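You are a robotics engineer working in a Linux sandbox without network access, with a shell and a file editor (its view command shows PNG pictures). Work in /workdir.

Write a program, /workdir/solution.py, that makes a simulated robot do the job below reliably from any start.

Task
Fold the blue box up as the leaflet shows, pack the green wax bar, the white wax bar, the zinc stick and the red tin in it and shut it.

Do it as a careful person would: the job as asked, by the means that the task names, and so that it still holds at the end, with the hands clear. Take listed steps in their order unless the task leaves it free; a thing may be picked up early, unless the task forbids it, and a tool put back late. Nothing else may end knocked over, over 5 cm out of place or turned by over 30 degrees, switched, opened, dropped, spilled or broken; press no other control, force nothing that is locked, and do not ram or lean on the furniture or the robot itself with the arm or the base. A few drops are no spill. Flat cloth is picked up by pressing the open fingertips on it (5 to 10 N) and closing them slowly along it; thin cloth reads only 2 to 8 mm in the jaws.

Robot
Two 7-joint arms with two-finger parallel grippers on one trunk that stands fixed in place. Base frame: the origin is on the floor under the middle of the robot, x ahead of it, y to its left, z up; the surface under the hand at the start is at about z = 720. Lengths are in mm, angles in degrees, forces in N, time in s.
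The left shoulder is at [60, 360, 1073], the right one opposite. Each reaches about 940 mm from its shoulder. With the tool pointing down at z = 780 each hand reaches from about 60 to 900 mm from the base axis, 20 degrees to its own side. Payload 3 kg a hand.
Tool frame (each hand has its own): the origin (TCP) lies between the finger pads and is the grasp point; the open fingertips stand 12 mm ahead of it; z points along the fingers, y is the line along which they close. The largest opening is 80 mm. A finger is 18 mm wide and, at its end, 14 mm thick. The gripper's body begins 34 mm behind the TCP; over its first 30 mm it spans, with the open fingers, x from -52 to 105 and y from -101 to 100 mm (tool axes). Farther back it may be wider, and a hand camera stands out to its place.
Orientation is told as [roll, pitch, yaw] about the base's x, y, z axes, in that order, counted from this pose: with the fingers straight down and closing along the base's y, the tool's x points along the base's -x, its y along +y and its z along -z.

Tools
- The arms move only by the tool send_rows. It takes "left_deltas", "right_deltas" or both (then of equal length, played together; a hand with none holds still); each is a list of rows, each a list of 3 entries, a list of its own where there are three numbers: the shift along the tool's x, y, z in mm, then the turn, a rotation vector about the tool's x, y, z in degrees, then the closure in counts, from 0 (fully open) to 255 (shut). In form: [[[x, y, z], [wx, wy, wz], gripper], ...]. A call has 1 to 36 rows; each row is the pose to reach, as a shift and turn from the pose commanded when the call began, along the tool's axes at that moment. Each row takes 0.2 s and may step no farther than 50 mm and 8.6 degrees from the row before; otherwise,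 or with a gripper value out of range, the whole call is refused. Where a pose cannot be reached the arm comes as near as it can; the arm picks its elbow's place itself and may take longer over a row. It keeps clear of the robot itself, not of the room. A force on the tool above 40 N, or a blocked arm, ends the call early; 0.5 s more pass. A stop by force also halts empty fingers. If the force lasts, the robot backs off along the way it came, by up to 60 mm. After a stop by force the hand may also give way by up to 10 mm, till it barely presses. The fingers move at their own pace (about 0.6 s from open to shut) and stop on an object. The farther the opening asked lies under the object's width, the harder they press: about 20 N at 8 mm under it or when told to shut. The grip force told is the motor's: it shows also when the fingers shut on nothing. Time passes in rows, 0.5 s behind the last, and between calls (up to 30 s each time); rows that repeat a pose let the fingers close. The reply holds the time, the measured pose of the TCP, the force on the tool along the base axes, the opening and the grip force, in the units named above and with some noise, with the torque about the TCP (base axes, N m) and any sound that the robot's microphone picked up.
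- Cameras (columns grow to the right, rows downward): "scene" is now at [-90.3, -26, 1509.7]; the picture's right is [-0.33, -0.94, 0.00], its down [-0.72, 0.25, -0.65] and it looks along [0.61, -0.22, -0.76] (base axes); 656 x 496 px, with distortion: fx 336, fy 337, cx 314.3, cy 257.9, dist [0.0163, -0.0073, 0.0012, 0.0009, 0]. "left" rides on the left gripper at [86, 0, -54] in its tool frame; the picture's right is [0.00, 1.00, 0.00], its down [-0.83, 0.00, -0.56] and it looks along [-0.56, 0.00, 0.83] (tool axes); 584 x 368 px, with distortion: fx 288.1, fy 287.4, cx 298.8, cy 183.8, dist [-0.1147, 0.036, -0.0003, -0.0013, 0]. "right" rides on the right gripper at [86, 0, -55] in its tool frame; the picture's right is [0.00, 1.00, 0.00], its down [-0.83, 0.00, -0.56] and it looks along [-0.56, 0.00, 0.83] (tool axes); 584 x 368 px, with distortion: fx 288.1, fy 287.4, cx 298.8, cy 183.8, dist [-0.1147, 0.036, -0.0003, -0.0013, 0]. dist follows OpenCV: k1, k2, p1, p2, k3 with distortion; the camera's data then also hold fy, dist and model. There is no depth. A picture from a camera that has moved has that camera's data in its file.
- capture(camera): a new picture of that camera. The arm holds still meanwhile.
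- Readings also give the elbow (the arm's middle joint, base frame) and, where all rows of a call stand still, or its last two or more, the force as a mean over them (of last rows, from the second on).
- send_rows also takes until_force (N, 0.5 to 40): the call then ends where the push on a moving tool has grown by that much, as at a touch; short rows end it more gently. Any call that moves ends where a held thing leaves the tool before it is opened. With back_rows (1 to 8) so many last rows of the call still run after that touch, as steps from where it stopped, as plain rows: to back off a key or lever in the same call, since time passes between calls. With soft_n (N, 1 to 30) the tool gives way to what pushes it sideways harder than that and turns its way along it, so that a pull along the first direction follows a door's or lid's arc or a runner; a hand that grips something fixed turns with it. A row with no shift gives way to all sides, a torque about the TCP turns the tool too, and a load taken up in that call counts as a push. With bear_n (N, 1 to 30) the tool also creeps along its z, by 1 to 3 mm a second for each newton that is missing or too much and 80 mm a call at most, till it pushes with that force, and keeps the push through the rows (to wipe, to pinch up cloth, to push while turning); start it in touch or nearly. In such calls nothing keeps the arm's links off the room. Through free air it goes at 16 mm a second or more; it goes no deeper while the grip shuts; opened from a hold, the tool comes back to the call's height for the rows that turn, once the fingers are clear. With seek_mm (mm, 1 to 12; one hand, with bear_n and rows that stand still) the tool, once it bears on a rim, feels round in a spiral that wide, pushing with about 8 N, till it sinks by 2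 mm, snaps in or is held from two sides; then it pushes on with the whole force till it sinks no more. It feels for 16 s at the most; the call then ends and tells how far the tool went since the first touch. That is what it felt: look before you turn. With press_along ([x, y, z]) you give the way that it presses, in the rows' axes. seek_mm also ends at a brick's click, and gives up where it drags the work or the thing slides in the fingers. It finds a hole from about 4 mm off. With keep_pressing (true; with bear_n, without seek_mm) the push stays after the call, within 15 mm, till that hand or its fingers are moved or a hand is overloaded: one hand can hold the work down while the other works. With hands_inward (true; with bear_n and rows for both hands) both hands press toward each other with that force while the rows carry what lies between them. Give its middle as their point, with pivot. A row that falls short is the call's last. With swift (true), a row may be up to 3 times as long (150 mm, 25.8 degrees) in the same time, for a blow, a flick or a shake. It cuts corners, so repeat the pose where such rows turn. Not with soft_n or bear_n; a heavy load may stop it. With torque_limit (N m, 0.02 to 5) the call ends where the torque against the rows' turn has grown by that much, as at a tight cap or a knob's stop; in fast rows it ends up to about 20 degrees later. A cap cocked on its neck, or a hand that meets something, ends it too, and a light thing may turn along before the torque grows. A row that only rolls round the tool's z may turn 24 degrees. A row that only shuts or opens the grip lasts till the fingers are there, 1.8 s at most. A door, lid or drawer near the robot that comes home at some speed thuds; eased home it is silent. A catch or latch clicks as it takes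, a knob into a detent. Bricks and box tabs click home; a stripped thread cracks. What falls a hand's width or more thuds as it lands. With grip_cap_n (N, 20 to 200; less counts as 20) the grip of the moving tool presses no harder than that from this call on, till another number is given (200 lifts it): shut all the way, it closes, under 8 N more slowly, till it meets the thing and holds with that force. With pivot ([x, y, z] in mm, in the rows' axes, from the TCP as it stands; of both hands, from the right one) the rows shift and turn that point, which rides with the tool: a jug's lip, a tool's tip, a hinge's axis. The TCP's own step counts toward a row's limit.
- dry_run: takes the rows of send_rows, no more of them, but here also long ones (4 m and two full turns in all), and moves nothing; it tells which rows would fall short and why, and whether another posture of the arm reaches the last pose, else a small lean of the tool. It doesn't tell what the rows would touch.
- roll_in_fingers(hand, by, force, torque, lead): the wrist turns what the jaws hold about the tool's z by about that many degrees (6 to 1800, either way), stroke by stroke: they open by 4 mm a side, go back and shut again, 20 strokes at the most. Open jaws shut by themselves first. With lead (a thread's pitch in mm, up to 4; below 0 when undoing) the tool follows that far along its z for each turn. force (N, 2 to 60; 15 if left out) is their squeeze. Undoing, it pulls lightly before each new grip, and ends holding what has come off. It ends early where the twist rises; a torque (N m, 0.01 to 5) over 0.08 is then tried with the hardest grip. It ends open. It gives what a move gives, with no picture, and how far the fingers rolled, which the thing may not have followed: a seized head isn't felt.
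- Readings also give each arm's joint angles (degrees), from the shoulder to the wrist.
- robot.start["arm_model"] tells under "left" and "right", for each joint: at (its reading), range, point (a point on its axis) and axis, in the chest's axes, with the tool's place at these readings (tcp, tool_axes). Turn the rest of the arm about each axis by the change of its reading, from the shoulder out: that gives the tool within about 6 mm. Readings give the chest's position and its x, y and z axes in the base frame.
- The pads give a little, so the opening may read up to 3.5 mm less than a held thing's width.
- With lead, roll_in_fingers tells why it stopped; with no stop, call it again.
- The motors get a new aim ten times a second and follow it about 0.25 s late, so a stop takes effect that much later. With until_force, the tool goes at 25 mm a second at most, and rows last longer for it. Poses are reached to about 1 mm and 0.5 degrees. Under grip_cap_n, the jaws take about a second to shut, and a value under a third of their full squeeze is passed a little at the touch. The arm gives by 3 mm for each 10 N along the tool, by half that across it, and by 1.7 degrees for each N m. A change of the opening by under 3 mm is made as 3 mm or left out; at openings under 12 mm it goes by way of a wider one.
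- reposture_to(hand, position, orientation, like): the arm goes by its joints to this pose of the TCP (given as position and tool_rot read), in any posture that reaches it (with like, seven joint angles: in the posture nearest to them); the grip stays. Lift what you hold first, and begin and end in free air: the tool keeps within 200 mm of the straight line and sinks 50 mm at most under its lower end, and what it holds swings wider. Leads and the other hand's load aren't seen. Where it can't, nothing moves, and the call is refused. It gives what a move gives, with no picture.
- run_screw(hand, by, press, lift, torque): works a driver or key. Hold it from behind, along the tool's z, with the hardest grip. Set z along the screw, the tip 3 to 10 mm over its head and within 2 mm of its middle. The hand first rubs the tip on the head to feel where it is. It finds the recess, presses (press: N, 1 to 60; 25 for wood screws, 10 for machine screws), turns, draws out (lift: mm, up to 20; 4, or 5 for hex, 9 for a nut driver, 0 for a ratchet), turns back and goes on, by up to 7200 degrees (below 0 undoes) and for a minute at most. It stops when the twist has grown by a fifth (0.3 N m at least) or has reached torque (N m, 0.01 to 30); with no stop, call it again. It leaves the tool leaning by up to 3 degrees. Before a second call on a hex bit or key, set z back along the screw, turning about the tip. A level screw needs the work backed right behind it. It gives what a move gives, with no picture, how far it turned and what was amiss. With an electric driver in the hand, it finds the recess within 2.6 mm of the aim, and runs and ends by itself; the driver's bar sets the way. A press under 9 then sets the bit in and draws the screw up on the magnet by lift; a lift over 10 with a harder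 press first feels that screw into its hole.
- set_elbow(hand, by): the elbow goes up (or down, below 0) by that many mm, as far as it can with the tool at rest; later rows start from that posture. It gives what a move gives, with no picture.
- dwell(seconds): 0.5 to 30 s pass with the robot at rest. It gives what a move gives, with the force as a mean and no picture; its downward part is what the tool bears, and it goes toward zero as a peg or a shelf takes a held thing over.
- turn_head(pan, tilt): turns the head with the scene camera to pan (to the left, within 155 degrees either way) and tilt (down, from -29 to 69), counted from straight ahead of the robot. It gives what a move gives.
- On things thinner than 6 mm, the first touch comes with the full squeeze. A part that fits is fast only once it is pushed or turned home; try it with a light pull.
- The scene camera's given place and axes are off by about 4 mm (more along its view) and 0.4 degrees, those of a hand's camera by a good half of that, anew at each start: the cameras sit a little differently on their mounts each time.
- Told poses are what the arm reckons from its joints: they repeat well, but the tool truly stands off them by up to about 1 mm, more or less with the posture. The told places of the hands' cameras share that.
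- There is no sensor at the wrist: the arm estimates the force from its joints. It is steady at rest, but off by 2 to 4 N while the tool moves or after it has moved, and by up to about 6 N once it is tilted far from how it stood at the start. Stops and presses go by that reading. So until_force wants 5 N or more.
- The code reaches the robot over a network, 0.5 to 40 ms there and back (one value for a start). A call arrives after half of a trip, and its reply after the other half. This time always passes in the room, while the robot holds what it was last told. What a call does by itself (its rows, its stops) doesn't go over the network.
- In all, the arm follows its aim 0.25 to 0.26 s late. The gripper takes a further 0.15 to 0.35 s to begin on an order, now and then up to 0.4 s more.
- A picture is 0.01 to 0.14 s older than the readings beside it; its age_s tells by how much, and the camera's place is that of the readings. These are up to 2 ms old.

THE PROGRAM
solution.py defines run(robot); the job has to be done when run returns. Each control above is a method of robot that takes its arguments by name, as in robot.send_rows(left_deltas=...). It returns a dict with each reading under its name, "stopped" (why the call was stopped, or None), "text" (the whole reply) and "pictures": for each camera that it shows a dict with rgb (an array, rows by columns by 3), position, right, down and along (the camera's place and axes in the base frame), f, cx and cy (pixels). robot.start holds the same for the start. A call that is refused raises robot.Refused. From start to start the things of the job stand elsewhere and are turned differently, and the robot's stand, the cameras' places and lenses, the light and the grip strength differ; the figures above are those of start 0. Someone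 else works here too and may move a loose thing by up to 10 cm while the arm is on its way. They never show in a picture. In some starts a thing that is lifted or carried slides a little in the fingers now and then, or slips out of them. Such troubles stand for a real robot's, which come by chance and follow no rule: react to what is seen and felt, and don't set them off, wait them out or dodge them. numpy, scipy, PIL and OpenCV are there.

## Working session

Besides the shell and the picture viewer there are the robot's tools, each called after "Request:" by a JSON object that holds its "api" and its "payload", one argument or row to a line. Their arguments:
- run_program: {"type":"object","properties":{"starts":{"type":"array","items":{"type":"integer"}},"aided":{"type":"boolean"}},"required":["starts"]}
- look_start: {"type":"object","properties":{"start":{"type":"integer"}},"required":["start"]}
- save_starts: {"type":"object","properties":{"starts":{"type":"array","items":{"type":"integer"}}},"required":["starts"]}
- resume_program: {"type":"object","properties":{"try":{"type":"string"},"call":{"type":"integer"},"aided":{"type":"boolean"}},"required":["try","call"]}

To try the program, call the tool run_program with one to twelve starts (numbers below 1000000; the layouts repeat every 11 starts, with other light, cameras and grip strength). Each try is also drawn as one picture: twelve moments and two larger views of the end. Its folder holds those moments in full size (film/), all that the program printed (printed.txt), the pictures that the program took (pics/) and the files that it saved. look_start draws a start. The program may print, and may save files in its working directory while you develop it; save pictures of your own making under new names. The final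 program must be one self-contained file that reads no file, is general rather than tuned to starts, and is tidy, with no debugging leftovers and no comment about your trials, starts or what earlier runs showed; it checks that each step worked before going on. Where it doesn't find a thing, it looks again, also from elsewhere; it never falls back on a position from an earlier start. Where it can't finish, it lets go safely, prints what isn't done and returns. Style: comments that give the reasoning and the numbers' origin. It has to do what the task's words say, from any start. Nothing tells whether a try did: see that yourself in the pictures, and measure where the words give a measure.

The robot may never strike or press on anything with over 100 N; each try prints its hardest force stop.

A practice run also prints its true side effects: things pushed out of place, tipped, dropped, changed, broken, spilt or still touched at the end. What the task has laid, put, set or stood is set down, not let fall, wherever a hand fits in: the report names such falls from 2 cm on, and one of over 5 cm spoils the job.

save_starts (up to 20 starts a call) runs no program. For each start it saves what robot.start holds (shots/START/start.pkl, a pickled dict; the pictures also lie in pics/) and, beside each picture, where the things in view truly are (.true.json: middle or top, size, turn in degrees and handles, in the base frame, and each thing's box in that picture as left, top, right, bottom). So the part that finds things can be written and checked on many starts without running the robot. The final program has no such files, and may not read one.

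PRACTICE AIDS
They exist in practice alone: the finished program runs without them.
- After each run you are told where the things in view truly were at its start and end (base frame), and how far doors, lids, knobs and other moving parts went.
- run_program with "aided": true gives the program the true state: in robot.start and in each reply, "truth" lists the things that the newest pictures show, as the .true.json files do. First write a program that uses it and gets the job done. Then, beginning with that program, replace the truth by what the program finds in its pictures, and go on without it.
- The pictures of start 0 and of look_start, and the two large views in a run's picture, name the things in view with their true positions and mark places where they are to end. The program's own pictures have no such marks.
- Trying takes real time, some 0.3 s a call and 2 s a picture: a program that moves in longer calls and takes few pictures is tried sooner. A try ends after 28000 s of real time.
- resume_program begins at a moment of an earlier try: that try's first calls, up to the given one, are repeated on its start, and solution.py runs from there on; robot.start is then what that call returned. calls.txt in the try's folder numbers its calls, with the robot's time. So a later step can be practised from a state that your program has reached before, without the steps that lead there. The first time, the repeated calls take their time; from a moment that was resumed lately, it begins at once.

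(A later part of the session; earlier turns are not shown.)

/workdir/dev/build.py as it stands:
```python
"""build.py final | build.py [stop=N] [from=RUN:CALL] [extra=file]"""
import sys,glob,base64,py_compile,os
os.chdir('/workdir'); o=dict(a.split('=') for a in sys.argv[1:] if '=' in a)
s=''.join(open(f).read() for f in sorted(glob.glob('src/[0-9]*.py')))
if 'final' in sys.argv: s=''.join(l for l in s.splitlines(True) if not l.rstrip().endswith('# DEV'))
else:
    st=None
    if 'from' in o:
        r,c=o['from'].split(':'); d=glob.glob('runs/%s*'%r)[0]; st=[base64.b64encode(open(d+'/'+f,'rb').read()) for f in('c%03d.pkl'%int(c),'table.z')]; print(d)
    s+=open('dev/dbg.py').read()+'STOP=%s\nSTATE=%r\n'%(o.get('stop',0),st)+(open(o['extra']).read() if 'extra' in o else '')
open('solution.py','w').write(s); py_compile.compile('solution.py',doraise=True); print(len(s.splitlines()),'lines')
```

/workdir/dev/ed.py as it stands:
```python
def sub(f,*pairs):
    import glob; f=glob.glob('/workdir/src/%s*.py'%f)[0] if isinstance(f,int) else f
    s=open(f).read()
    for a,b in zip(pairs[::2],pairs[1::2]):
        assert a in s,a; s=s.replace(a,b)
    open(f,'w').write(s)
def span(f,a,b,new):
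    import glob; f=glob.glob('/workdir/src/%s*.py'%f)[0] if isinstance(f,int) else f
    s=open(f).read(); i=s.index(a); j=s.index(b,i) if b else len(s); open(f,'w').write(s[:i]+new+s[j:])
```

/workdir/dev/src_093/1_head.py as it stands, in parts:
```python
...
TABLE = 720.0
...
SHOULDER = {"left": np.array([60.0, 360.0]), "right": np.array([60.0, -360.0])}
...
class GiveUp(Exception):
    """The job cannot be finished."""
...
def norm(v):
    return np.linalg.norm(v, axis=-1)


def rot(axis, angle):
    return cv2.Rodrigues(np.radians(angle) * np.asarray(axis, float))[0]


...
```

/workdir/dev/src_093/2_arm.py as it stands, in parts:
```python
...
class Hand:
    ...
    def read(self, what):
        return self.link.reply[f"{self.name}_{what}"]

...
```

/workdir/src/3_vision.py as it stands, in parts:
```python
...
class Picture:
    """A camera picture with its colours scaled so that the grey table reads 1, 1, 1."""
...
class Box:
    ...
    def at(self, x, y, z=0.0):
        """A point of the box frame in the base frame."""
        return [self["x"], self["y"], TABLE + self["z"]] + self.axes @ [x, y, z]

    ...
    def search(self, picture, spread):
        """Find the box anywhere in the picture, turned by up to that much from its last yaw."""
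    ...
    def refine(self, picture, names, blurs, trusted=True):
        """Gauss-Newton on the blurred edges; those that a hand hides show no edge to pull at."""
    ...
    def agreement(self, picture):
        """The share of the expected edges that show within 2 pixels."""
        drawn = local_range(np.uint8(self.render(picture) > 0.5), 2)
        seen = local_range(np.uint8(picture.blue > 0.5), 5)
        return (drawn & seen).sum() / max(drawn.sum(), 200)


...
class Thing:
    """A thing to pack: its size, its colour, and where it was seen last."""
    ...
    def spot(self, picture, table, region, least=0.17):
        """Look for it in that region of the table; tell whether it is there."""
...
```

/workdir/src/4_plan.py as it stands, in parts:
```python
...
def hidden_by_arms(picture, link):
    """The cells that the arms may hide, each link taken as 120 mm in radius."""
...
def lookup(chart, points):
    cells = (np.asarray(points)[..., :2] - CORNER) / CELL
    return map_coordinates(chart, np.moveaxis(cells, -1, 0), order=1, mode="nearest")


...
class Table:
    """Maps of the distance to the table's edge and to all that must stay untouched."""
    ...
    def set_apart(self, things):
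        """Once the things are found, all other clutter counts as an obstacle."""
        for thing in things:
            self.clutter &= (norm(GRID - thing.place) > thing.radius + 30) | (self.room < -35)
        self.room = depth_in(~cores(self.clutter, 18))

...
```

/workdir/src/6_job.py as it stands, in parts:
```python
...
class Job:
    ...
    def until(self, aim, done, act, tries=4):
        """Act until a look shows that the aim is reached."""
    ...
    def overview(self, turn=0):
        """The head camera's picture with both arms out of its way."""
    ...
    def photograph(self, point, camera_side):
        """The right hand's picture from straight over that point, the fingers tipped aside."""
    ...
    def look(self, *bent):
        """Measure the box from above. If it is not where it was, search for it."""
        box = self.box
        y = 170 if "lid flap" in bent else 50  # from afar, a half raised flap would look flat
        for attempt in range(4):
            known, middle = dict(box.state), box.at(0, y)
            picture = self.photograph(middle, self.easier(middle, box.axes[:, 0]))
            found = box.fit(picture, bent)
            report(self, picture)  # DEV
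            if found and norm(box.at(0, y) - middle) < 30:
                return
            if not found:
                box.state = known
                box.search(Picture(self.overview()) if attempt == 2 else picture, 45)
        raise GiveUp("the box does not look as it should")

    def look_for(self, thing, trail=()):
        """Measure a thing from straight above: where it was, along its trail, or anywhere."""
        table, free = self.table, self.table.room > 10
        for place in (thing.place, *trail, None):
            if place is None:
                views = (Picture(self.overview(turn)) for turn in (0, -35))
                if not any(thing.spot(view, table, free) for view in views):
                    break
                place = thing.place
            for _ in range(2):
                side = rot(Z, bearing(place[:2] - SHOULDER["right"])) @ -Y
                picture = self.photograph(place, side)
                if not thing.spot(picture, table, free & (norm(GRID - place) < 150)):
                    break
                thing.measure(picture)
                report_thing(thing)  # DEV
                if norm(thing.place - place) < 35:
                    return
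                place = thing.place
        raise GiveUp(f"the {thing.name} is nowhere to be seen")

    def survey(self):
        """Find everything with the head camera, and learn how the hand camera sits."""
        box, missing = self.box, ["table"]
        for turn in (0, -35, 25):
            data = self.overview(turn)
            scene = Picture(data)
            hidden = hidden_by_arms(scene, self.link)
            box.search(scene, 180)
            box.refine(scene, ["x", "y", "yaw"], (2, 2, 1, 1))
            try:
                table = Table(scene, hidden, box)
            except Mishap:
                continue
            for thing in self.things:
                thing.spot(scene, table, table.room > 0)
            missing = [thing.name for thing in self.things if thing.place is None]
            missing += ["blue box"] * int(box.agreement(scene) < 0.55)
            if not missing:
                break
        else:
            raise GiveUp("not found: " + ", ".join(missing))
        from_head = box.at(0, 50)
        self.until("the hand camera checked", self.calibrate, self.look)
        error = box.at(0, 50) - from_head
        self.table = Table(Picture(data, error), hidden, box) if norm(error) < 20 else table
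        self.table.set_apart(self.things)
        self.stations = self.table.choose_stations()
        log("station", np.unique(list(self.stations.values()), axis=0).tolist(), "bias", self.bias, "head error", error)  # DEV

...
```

View /tmp/004_left.png

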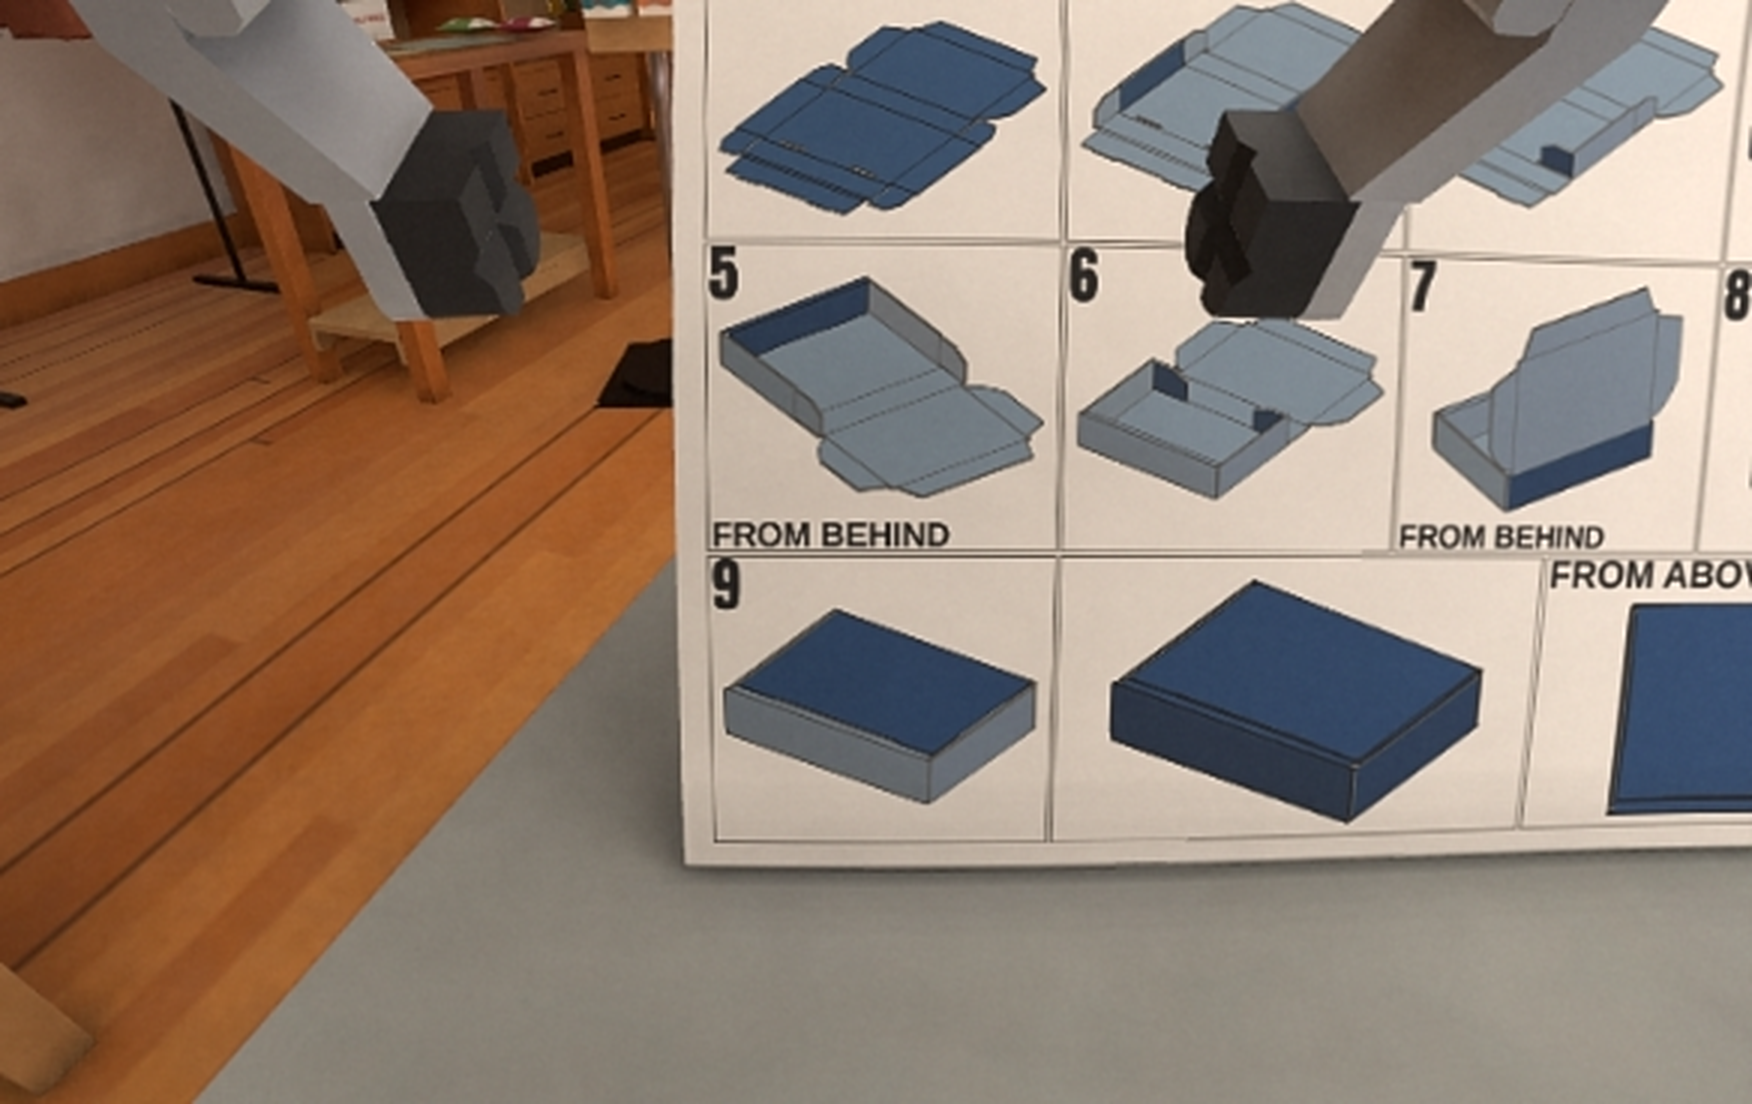

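```bash
cd /workdir && cp -r src dev/src_105 && python3 - <<'P'
exec(open('dev/ed.py').read())
span(6,'''    def look_for(self, thing, trail=()):''','''            for _ in range(2):
                side = rot''','''    def views(self):
        """Pictures of the whole table: the head camera's, then the hand camera's along an arc."""
        for turn in (0, -35):
            yield Picture(self.overview(turn))
        for swing in (-35, -5, 25, 50):
            place = [*SHOULDER["right"], TABLE] + rot(Z, swing) @ [580, 0, 0]
            if lookup(self.table.room, place) > 60:
                yield self.photograph(place, rot(Z, swing) @ -Y)

    def look_for(self, thing, trail=()):
        """Measure a thing from straight above: where it was, along its trail, or anywhere."""
        table, free = self.table, self.table.room > 10
        for place in (thing.place, *trail, None):
            if place is None:
                if not any(thing.spot(view, table, free) for view in self.views()):
                    break
                place = thing.place
''')
span(6,'''        box, missing = self.box, ["table"]''','''        self.stations = self.table.choose''','''        box = self.box
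        for turn in (0, 25, -35):
            data = self.overview(turn)
            scene = Picture(data)
            hidden = hidden_by_arms(scene, self.link)
            box.search(scene, 180)
            box.refine(scene, ["x", "y", "yaw"], (2, 2, 1, 1))
            with suppress(Mishap):
                table = self.table = Table(scene, hidden, box)
                found = [thing.spot(scene, table, table.room > 0) for thing in self.things]
                if all(found) and box.agreement(scene) > 0.55:
                    break
        if self.table is None:
            raise GiveUp("the table does not show")
        from_head = box.at(0, 50)
        self.until("the blank measured by the hand camera", self.calibrate, self.look)
        error = box.at(0, 50) - from_head
        if norm(error) < 20:  # the head camera's own offset, which shifts the maps alike
            self.table = Table(Picture(data, error), hidden, box)
        for thing in self.things:
            if thing.place is None:
                self.look_for(thing)
        self.table.set_apart(self.things)
''')
P
cat > dev/x_hide.py <<'P'
_spot=Thing.spot
def _s(self,picture,*a,**k):
    if self.colour in('red','white') and picture.eye[2]>1300: return False
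    return _spot(self,picture,*a,**k)
Thing.spot=_s
P
python3 dev/build.py stop=7 extra=dev/x_hide.py; grep -n '#####' runs/104_start208/log.txt
```

```text
1704 lines
1:##### find the box and the things call 0 t0
3:##### raise the sides call 8 t17
54:##### fold the front ears in call 192 t376
60:##### roll the front wall over call 232 t455
99:##### fold the back ears in call 313 t603
106:##### fold the wings, the flap and the back wall call 348 t673
162:##### pack the four things call 566 t1118
199:##### shut the lid call 666 t1280
```

Request:
{"api": "run_program", "payload": {
  "starts": [200,207],
  "aided": true
}}

```text
start 200: the program crashed; ended at 32 s after 16 calls; force stops 0; side effects: none; picture: runs/106_start200/film.png
truly, at the start (base frame, mm): blue box middle [616.0, -222.0, 721.0], turned -62.0 degrees; green wax bar middle [422.0, -23.0, 732.0], turned 138.0 degrees; blue box inside top [617.0, -222.0, 723.0], turned -62.0 degrees; white wax bar middle [563.0, -27.0, 732.0], turned 36.0 degrees; zinc stick middle [600.0, -482.0, 733.0], turned -62.0 degrees; red tin middle [665.0, -444.0, 731.0], turned 94.0 degrees; blue box left back ear middle [641.0, -83.0, 721.0], turned to 0.0 degrees (shut 90.0, open 0.0); blue box left side middle [564.0, -124.0, 721.0], turned to 0.0 degrees (shut 90.0, open 0.0); blue box left lid wing middle [722.0, -51.0, 721.0], turned to 0.0 degrees (shut 90.0, open 0.0); blue box left front ear middle [484.0, -167.0, 721.0], turned to 0.0 degrees (shut 90.0, open 0.0); blue box back wall middle [694.0, -181.0, 721.0], turned to -0.0 degrees (shut 90.0, open 0.0); blue box lid middle [768.0, -142.0, 721.0], turned to 0.0 degrees (shut 90.0, open 0.0); blue box inner wall middle [497.0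, -285.0, 721.0], turned to 0.0 degrees (shut 90.0, open 0.0); blue box wall top middle [517.0, -275.0, 721.0], turned to -0.0 degrees (shut 90.0, open 0.0); blue box front wall middle [537.0, -264.0, 721.0], turned to -0.0 degrees (shut 90.0, open 0.0); leaflet middle [912.0, 110.0, 853.0], turned -62.0 degrees
truly, at the end (base frame, mm): blue box middle [616.0, -222.0, 721.0], turned -62.0 degrees; green wax bar middle [422.0, -23.0, 732.0], turned 138.0 degrees; blue box inside top [617.0, -222.0, 723.0], turned -62.0 degrees; white wax bar middle [563.0, -27.0, 732.0], turned 36.0 degrees; zinc stick middle [600.0, -482.0, 733.0], turned -62.0 degrees; red tin middle [665.0, -444.0, 731.0], turned 94.0 degrees; sunglasses middle [-321.0, -1061.0, 802.0], turned -74.0 degrees
truly, parts that move: blue box left back ear turns from 90 (shut) to 0 (open) degrees: 0 at the start, 0 to 0 on the way, 0 at the end; blue box left side turns from 90 (shut) to 0 (open) degrees: 0 at the start, 0 to 0 on the way, 0 at the end; blue box left lid wing turns from 90 (shut) to 0 (open) degrees: 0 at the start, 0 to 0 on the way, 0 at the end; blue box left front ear turns from 90 (shut) to 0 (open) degrees: 0 at the start, 0 to 0 on the way, 0 at the end; blue box back wall turns from 90 (shut) to 0 (open) degrees: -0 at the start, -0 to -0 on the way, -0 at the end; blue box lid turns from 90 (shut) to 0 (open) degrees: 0 at the start, 0 to 0 on the way, 0 at the end; blue box inner wall turns from 90 (shut) to 0 (open) degrees: 0 at the start, 0 to 0 on the way, 0 at the end; blue box wall top turns from 90 (shut) to 0 (open) degrees: -0 at the start, -0 to -0 on the way, -0 at the end
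Traceback (most recent call last):
  File "solution.py", line 1619, in run
    steps[0][1]()
    ~~~~~~~~~~~^^
  File "solution.py", line 1216, in survey
    self.look_for(thing)
    ~~~~~~~~~~~~~^^^^^^^
  File "solution.py", line 1178, in look_for
    if not any(thing.spot(view, table, free) for view in self.views()):
           ~~~^^^^^^^^^^^^^^^^^^^^^^^^^^^^^^^^^^^^^^^^^^^^^^^^^^^^^^^^
  File "solution.py", line 1178, in <genexpr>
    if not any(thing.spot(view, table, free) for view in self.views()):
                                                         ~~~~~~~~~~^^
  File "solution.py", line 1170, in views
    if lookup(self.table.room, place) > 60:
       ~~~~~~^^^^^^^^^^^^^^^^^^^^^^^^
  File "solution.py", line 593, in lookup
    return map_coordinates(chart, np.moveaxis(cells, -1, 0), order=1, mode="nearest")
RuntimeError: input and output rank must be > 0

start 207: the program crashed; ended at 30 s after 16 calls; force stops 0; side effects: none; picture: runs/106_start207/film.png
truly, at the start (base frame, mm): blue box middle [463.0, -449.0, 721.0], turned -60.0 degrees; green wax bar middle [517.0, -91.0, 732.0], turned -121.0 degrees; blue box inside top [465.0, -448.0, 723.0], turned -60.0 degrees; white wax bar middle [526.0, -208.0, 732.0], turned -75.0 degrees; zinc stick middle [601.0, -627.0, 733.0], turned 60.0 degrees; red tin middle [497.0, -765.0, 731.0], turned -70.0 degrees; leaflet middle [784.0, -52.0, 853.0], turned -98.0 degrees; blue box right front ear middle [441.0, -590.0, 721.0], turned to 0.0 degrees (shut 90.0, open 0.0); blue box front wall middle [386.0, -493.0, 721.0], turned to -0.0 degrees (shut 90.0, open 0.0); blue box right side middle [519.0, -545.0, 721.0], turned to 0.0 degrees (shut 90.0, open 0.0); blue box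 wall top middle [366.0, -505.0, 721.0], turned to -0.0 degrees (shut 90.0, open 0.0); blue box inner wall middle [347.0, -516.0, 721.0], turned to -0.0 degrees (shut 90.0, open 0.0); blue box right back ear middle [595.0, -500.0, 721.0], turned to 0.0 degrees (shut 90.0, open 0.0); blue box back wall middle [540.0, -404.0, 721.0], turned to -0.0 degrees (shut 90.0, open 0.0); blue box left front ear middle [330.0, -398.0, 721.0], turned to -0.0 degrees (shut 90.0, open 0.0); blue box left side middle [407.0, -353.0, 721.0], turned to 0.0 degrees (shut 90.0, open 0.0)
truly, at the end (base frame, mm): blue box middle [463.0, -449.0, 721.0], turned -60.0 degrees; green wax bar middle [517.0, -91.0, 732.0], turned -121.0 degrees; blue box inside top [465.0, -448.0, 723.0], turned -60.0 degrees; white wax bar middle [526.0, -208.0, 732.0], turned -75.0 degrees; zinc stick middle [601.0, -627.0, 733.0], turned 60.0 degrees
truly, parts that move: blue box right front ear turns from 90 (shut) to 0 (open) degrees: 0 at the start, 0 to 0 on the way, 0 at the end; blue box front wall turns from 90 (shut) to 0 (open) degrees: -0 at the start, -0 to -0 on the way, -0 at the end; blue box right side turns from 90 (shut) to 0 (open) degrees: 0 at the start, 0 to 0 on the way, 0 at the end; blue box wall top turns from 90 (shut) to 0 (open) degrees: -0 at the start, -0 to -0 on the way, -0 at the end; blue box inner wall turns from 90 (shut) to 0 (open) degrees: -0 at the start, -0 to -0 on the way, -0 at the end; blue box right back ear turns from 90 (shut) to 0 (open) degrees: 0 at the start, 0 to 0 on the way, 0 at the end; blue box back wall turns from 90 (shut) to 0 (open) degrees: -0 at the start, -0 to -0 on the way, -0 at the end; blue box left front ear turns from 90 (shut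) to 0 (open) degrees: -0 at the start, -0 to -0 on the way, -0 at the end
Traceback (most recent call last):
  File "solution.py", line 1619, in run
    steps[0][1]()
    ~~~~~~~~~~~^^
  File "solution.py", line 1216, in survey
    self.look_for(thing)
    ~~~~~~~~~~~~~^^^^^^^
  File "solution.py", line 1178, in look_for
    if not any(thing.spot(view, table, free) for view in self.views()):
           ~~~^^^^^^^^^^^^^^^^^^^^^^^^^^^^^^^^^^^^^^^^^^^^^^^^^^^^^^^^
  File "solution.py", line 1178, in <genexpr>
    if not any(thing.spot(view, table, free) for view in self.views()):
                                                         ~~~~~~~~~~^^
  File "solution.py", line 1170, in views
    if lookup(self.table.room, place) > 60:
       ~~~~~~^^^^^^^^^^^^^^^^^^^^^^^^
  File "solution.py", line 593, in lookup
    return map_coordinates(chart, np.moveaxis(cells, -1, 0), order=1, mode="nearest")
RuntimeError: input and output rank must be > 0
```

```bash
cd /workdir && python3 - <<'P'
exec(open('dev/ed.py').read())
sub(6,'if lookup(self.table.room, place) > 60:','if lookup(self.table.room, [place])[0] > 60:')
P
python3 dev/build.py stop=7 extra=dev/x_hide.py
```

```text
1704 lines
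```

Request:
{"api": "run_program", "payload": {
  "starts": [207],
  "aided": true
}}

```text
start 207: the program ran to its end; ended at 52 s after 36 calls; force stops 0; side effects: none; picture: runs/107_start207/film.png
truly, at the start (base frame, mm): blue box middle [463.0, -449.0, 721.0], turned -60.0 degrees; green wax bar middle [517.0, -91.0, 732.0], turned -121.0 degrees; blue box inside top [465.0, -448.0, 723.0], turned -60.0 degrees; white wax bar middle [526.0, -208.0, 732.0], turned -75.0 degrees; zinc stick middle [601.0, -627.0, 733.0], turned 60.0 degrees; red tin middle [497.0, -765.0, 731.0], turned -70.0 degrees; leaflet middle [784.0, -52.0, 853.0], turned -98.0 degrees; blue box right front ear middle [441.0, -590.0, 721.0], turned to 0.0 degrees (shut 90.0, open 0.0); blue box front wall middle [386.0, -493.0, 721.0], turned to -0.0 degrees (shut 90.0, open 0.0); blue box right side middle [519.0, -545.0, 721.0], turned to 0.0 degrees (shut 90.0, open 0.0); blue box wall top middle [366.0, -505.0, 721.0], turned to -0.0 degrees (shut 90.0, open 0.0); blue box inner wall middle [347.0, -516.0, 721.0], turned to -0.0 degrees (shut 90.0, open 0.0); blue box right back ear middle [595.0, -500.0, 721.0], turned to 0.0 degrees (shut 90.0, open 0.0); blue box back wall middle [540.0, -404.0, 721.0], turned to -0.0 degrees (shut 90.0, open 0.0); blue box left front ear middle [330.0, -398.0, 721.0], turned to -0.0 degrees (shut 90.0, open 0.0); blue box left side middle [407.0, -353.0, 721.0], turned to 0.0 degrees (shut 90.0, open 0.0)
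truly, at the end (base frame, mm): blue box middle [463.0, -449.0, 721.0], turned -60.0 degrees; green wax bar middle [517.0, -91.0, 732.0], turned -121.0 degrees; blue box inside top [465.0, -448.0, 723.0], turned -60.0 degrees; white wax bar middle [526.0, -208.0, 732.0], turned -75.0 degrees; zinc stick middle [601.0, -627.0, 733.0], turned 60.0 degrees; red tin middle [497.0, -765.0, 731.0], turned -70.0 degrees; blue box right front ear middle [441.0, -590.0, 721.0], turned to 0.0 degrees (shut 90.0, open 0.0); blue box right side middle [519.0, -545.0, 721.0], turned to 0.0 degrees (shut 90.0, open 0.0); blue box right back ear middle [595.0, -500.0, 721.0], turned to 0.0 degrees (shut 90.0, open 0.0); blue box front wall middle [386.0, -493.0, 721.0], turned to -0.0 degrees (shut 90.0, open 0.0); blue box wall top middle [366.0, -505.0, 721.0], turned to -0.0 degrees (shut 90.0, open 0.0); blue box inner wall middle [347.0, -516.0, 721.0], turned to -0.0 degrees (shut 90.0, open 0.0); blue box right lid wing middle [665.0, -449.0, 721.0], turned to 0.0 degrees (shut 90.0, open 0.0); blue box back wall middle [540.0, -404.0, 721.0], turned to -0.0 degrees (shut 90.0, open 0.0)
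truly, parts that move: blue box right front ear turns from 90 (shut) to 0 (open) degrees: 0 at the start, 0 to 0 on the way, 0 at the end; blue box front wall turns from 90 (shut) to 0 (open) degrees: -0 at the start, -0 to -0 on the way, -0 at the end; blue box right side turns from 90 (shut) to 0 (open) degrees: 0 at the start, 0 to 0 on the way, 0 at the end; blue box wall top turns from 90 (shut) to 0 (open) degrees: -0 at the start, -0 to -0 on the way, -0 at the end; blue box inner wall turns from 90 (shut) to 0 (open) degrees: -0 at the start, -0 to -0 on the way, -0 at the end; blue box right back ear turns from 90 (shut) to 0 (open) degrees: 0 at the start, 0 to 0 on the way, 0 at the end; blue box back wall turns from 90 (shut) to 0 (open) degrees: -0 at the start, -0 to -0 on the way, -0 at the end; blue box left front ear turns from 90 (shut) to 0 (open) degrees: -0 at the start, -0 to -0 on the way, -0 at the end
Stopped: dev stop. Not done: raise the sides; fold the front ears in; roll the front wall over; fold the back ears in; fold the wings, the flap and the back wall; pack the four things; shut the lid.
```

```bash
cd /workdir && head -12 runs/107_start207/log.txt | cut -c1-200; python3 dev/build.py final; cp solution.py dev/final_108.py; cp -r src dev/src_108
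```

```text
##### find the box and the things call 0 t0
white 28 0.19 (273 -129) ERR [ -38.2 -541.6    5.3]
red t 36 0.32 (291 -128)
station [[465.0, -260.0, 179.0], [495.0, -240.0, 194.0], [505.0, -130.0, 176.0]] bias [-1.7  1.2 -1.1] head error [1.  2.3 0. ]
##### raise the sides call 36 t52
Traceback (most recent call last):
  File "solution.py", line 1618, in run
    checkpoint(job, steps)  # DEV
    ~~~~~~~~~~^^^^^^^^^^^^
  File "solution.py", line 1681, in checkpoint
    if len(steps)<=STOP: raise GiveUp('dev stop')
                         ^^^^^^^^^^^^^^^^^^^^^^^^
1599 lines
```

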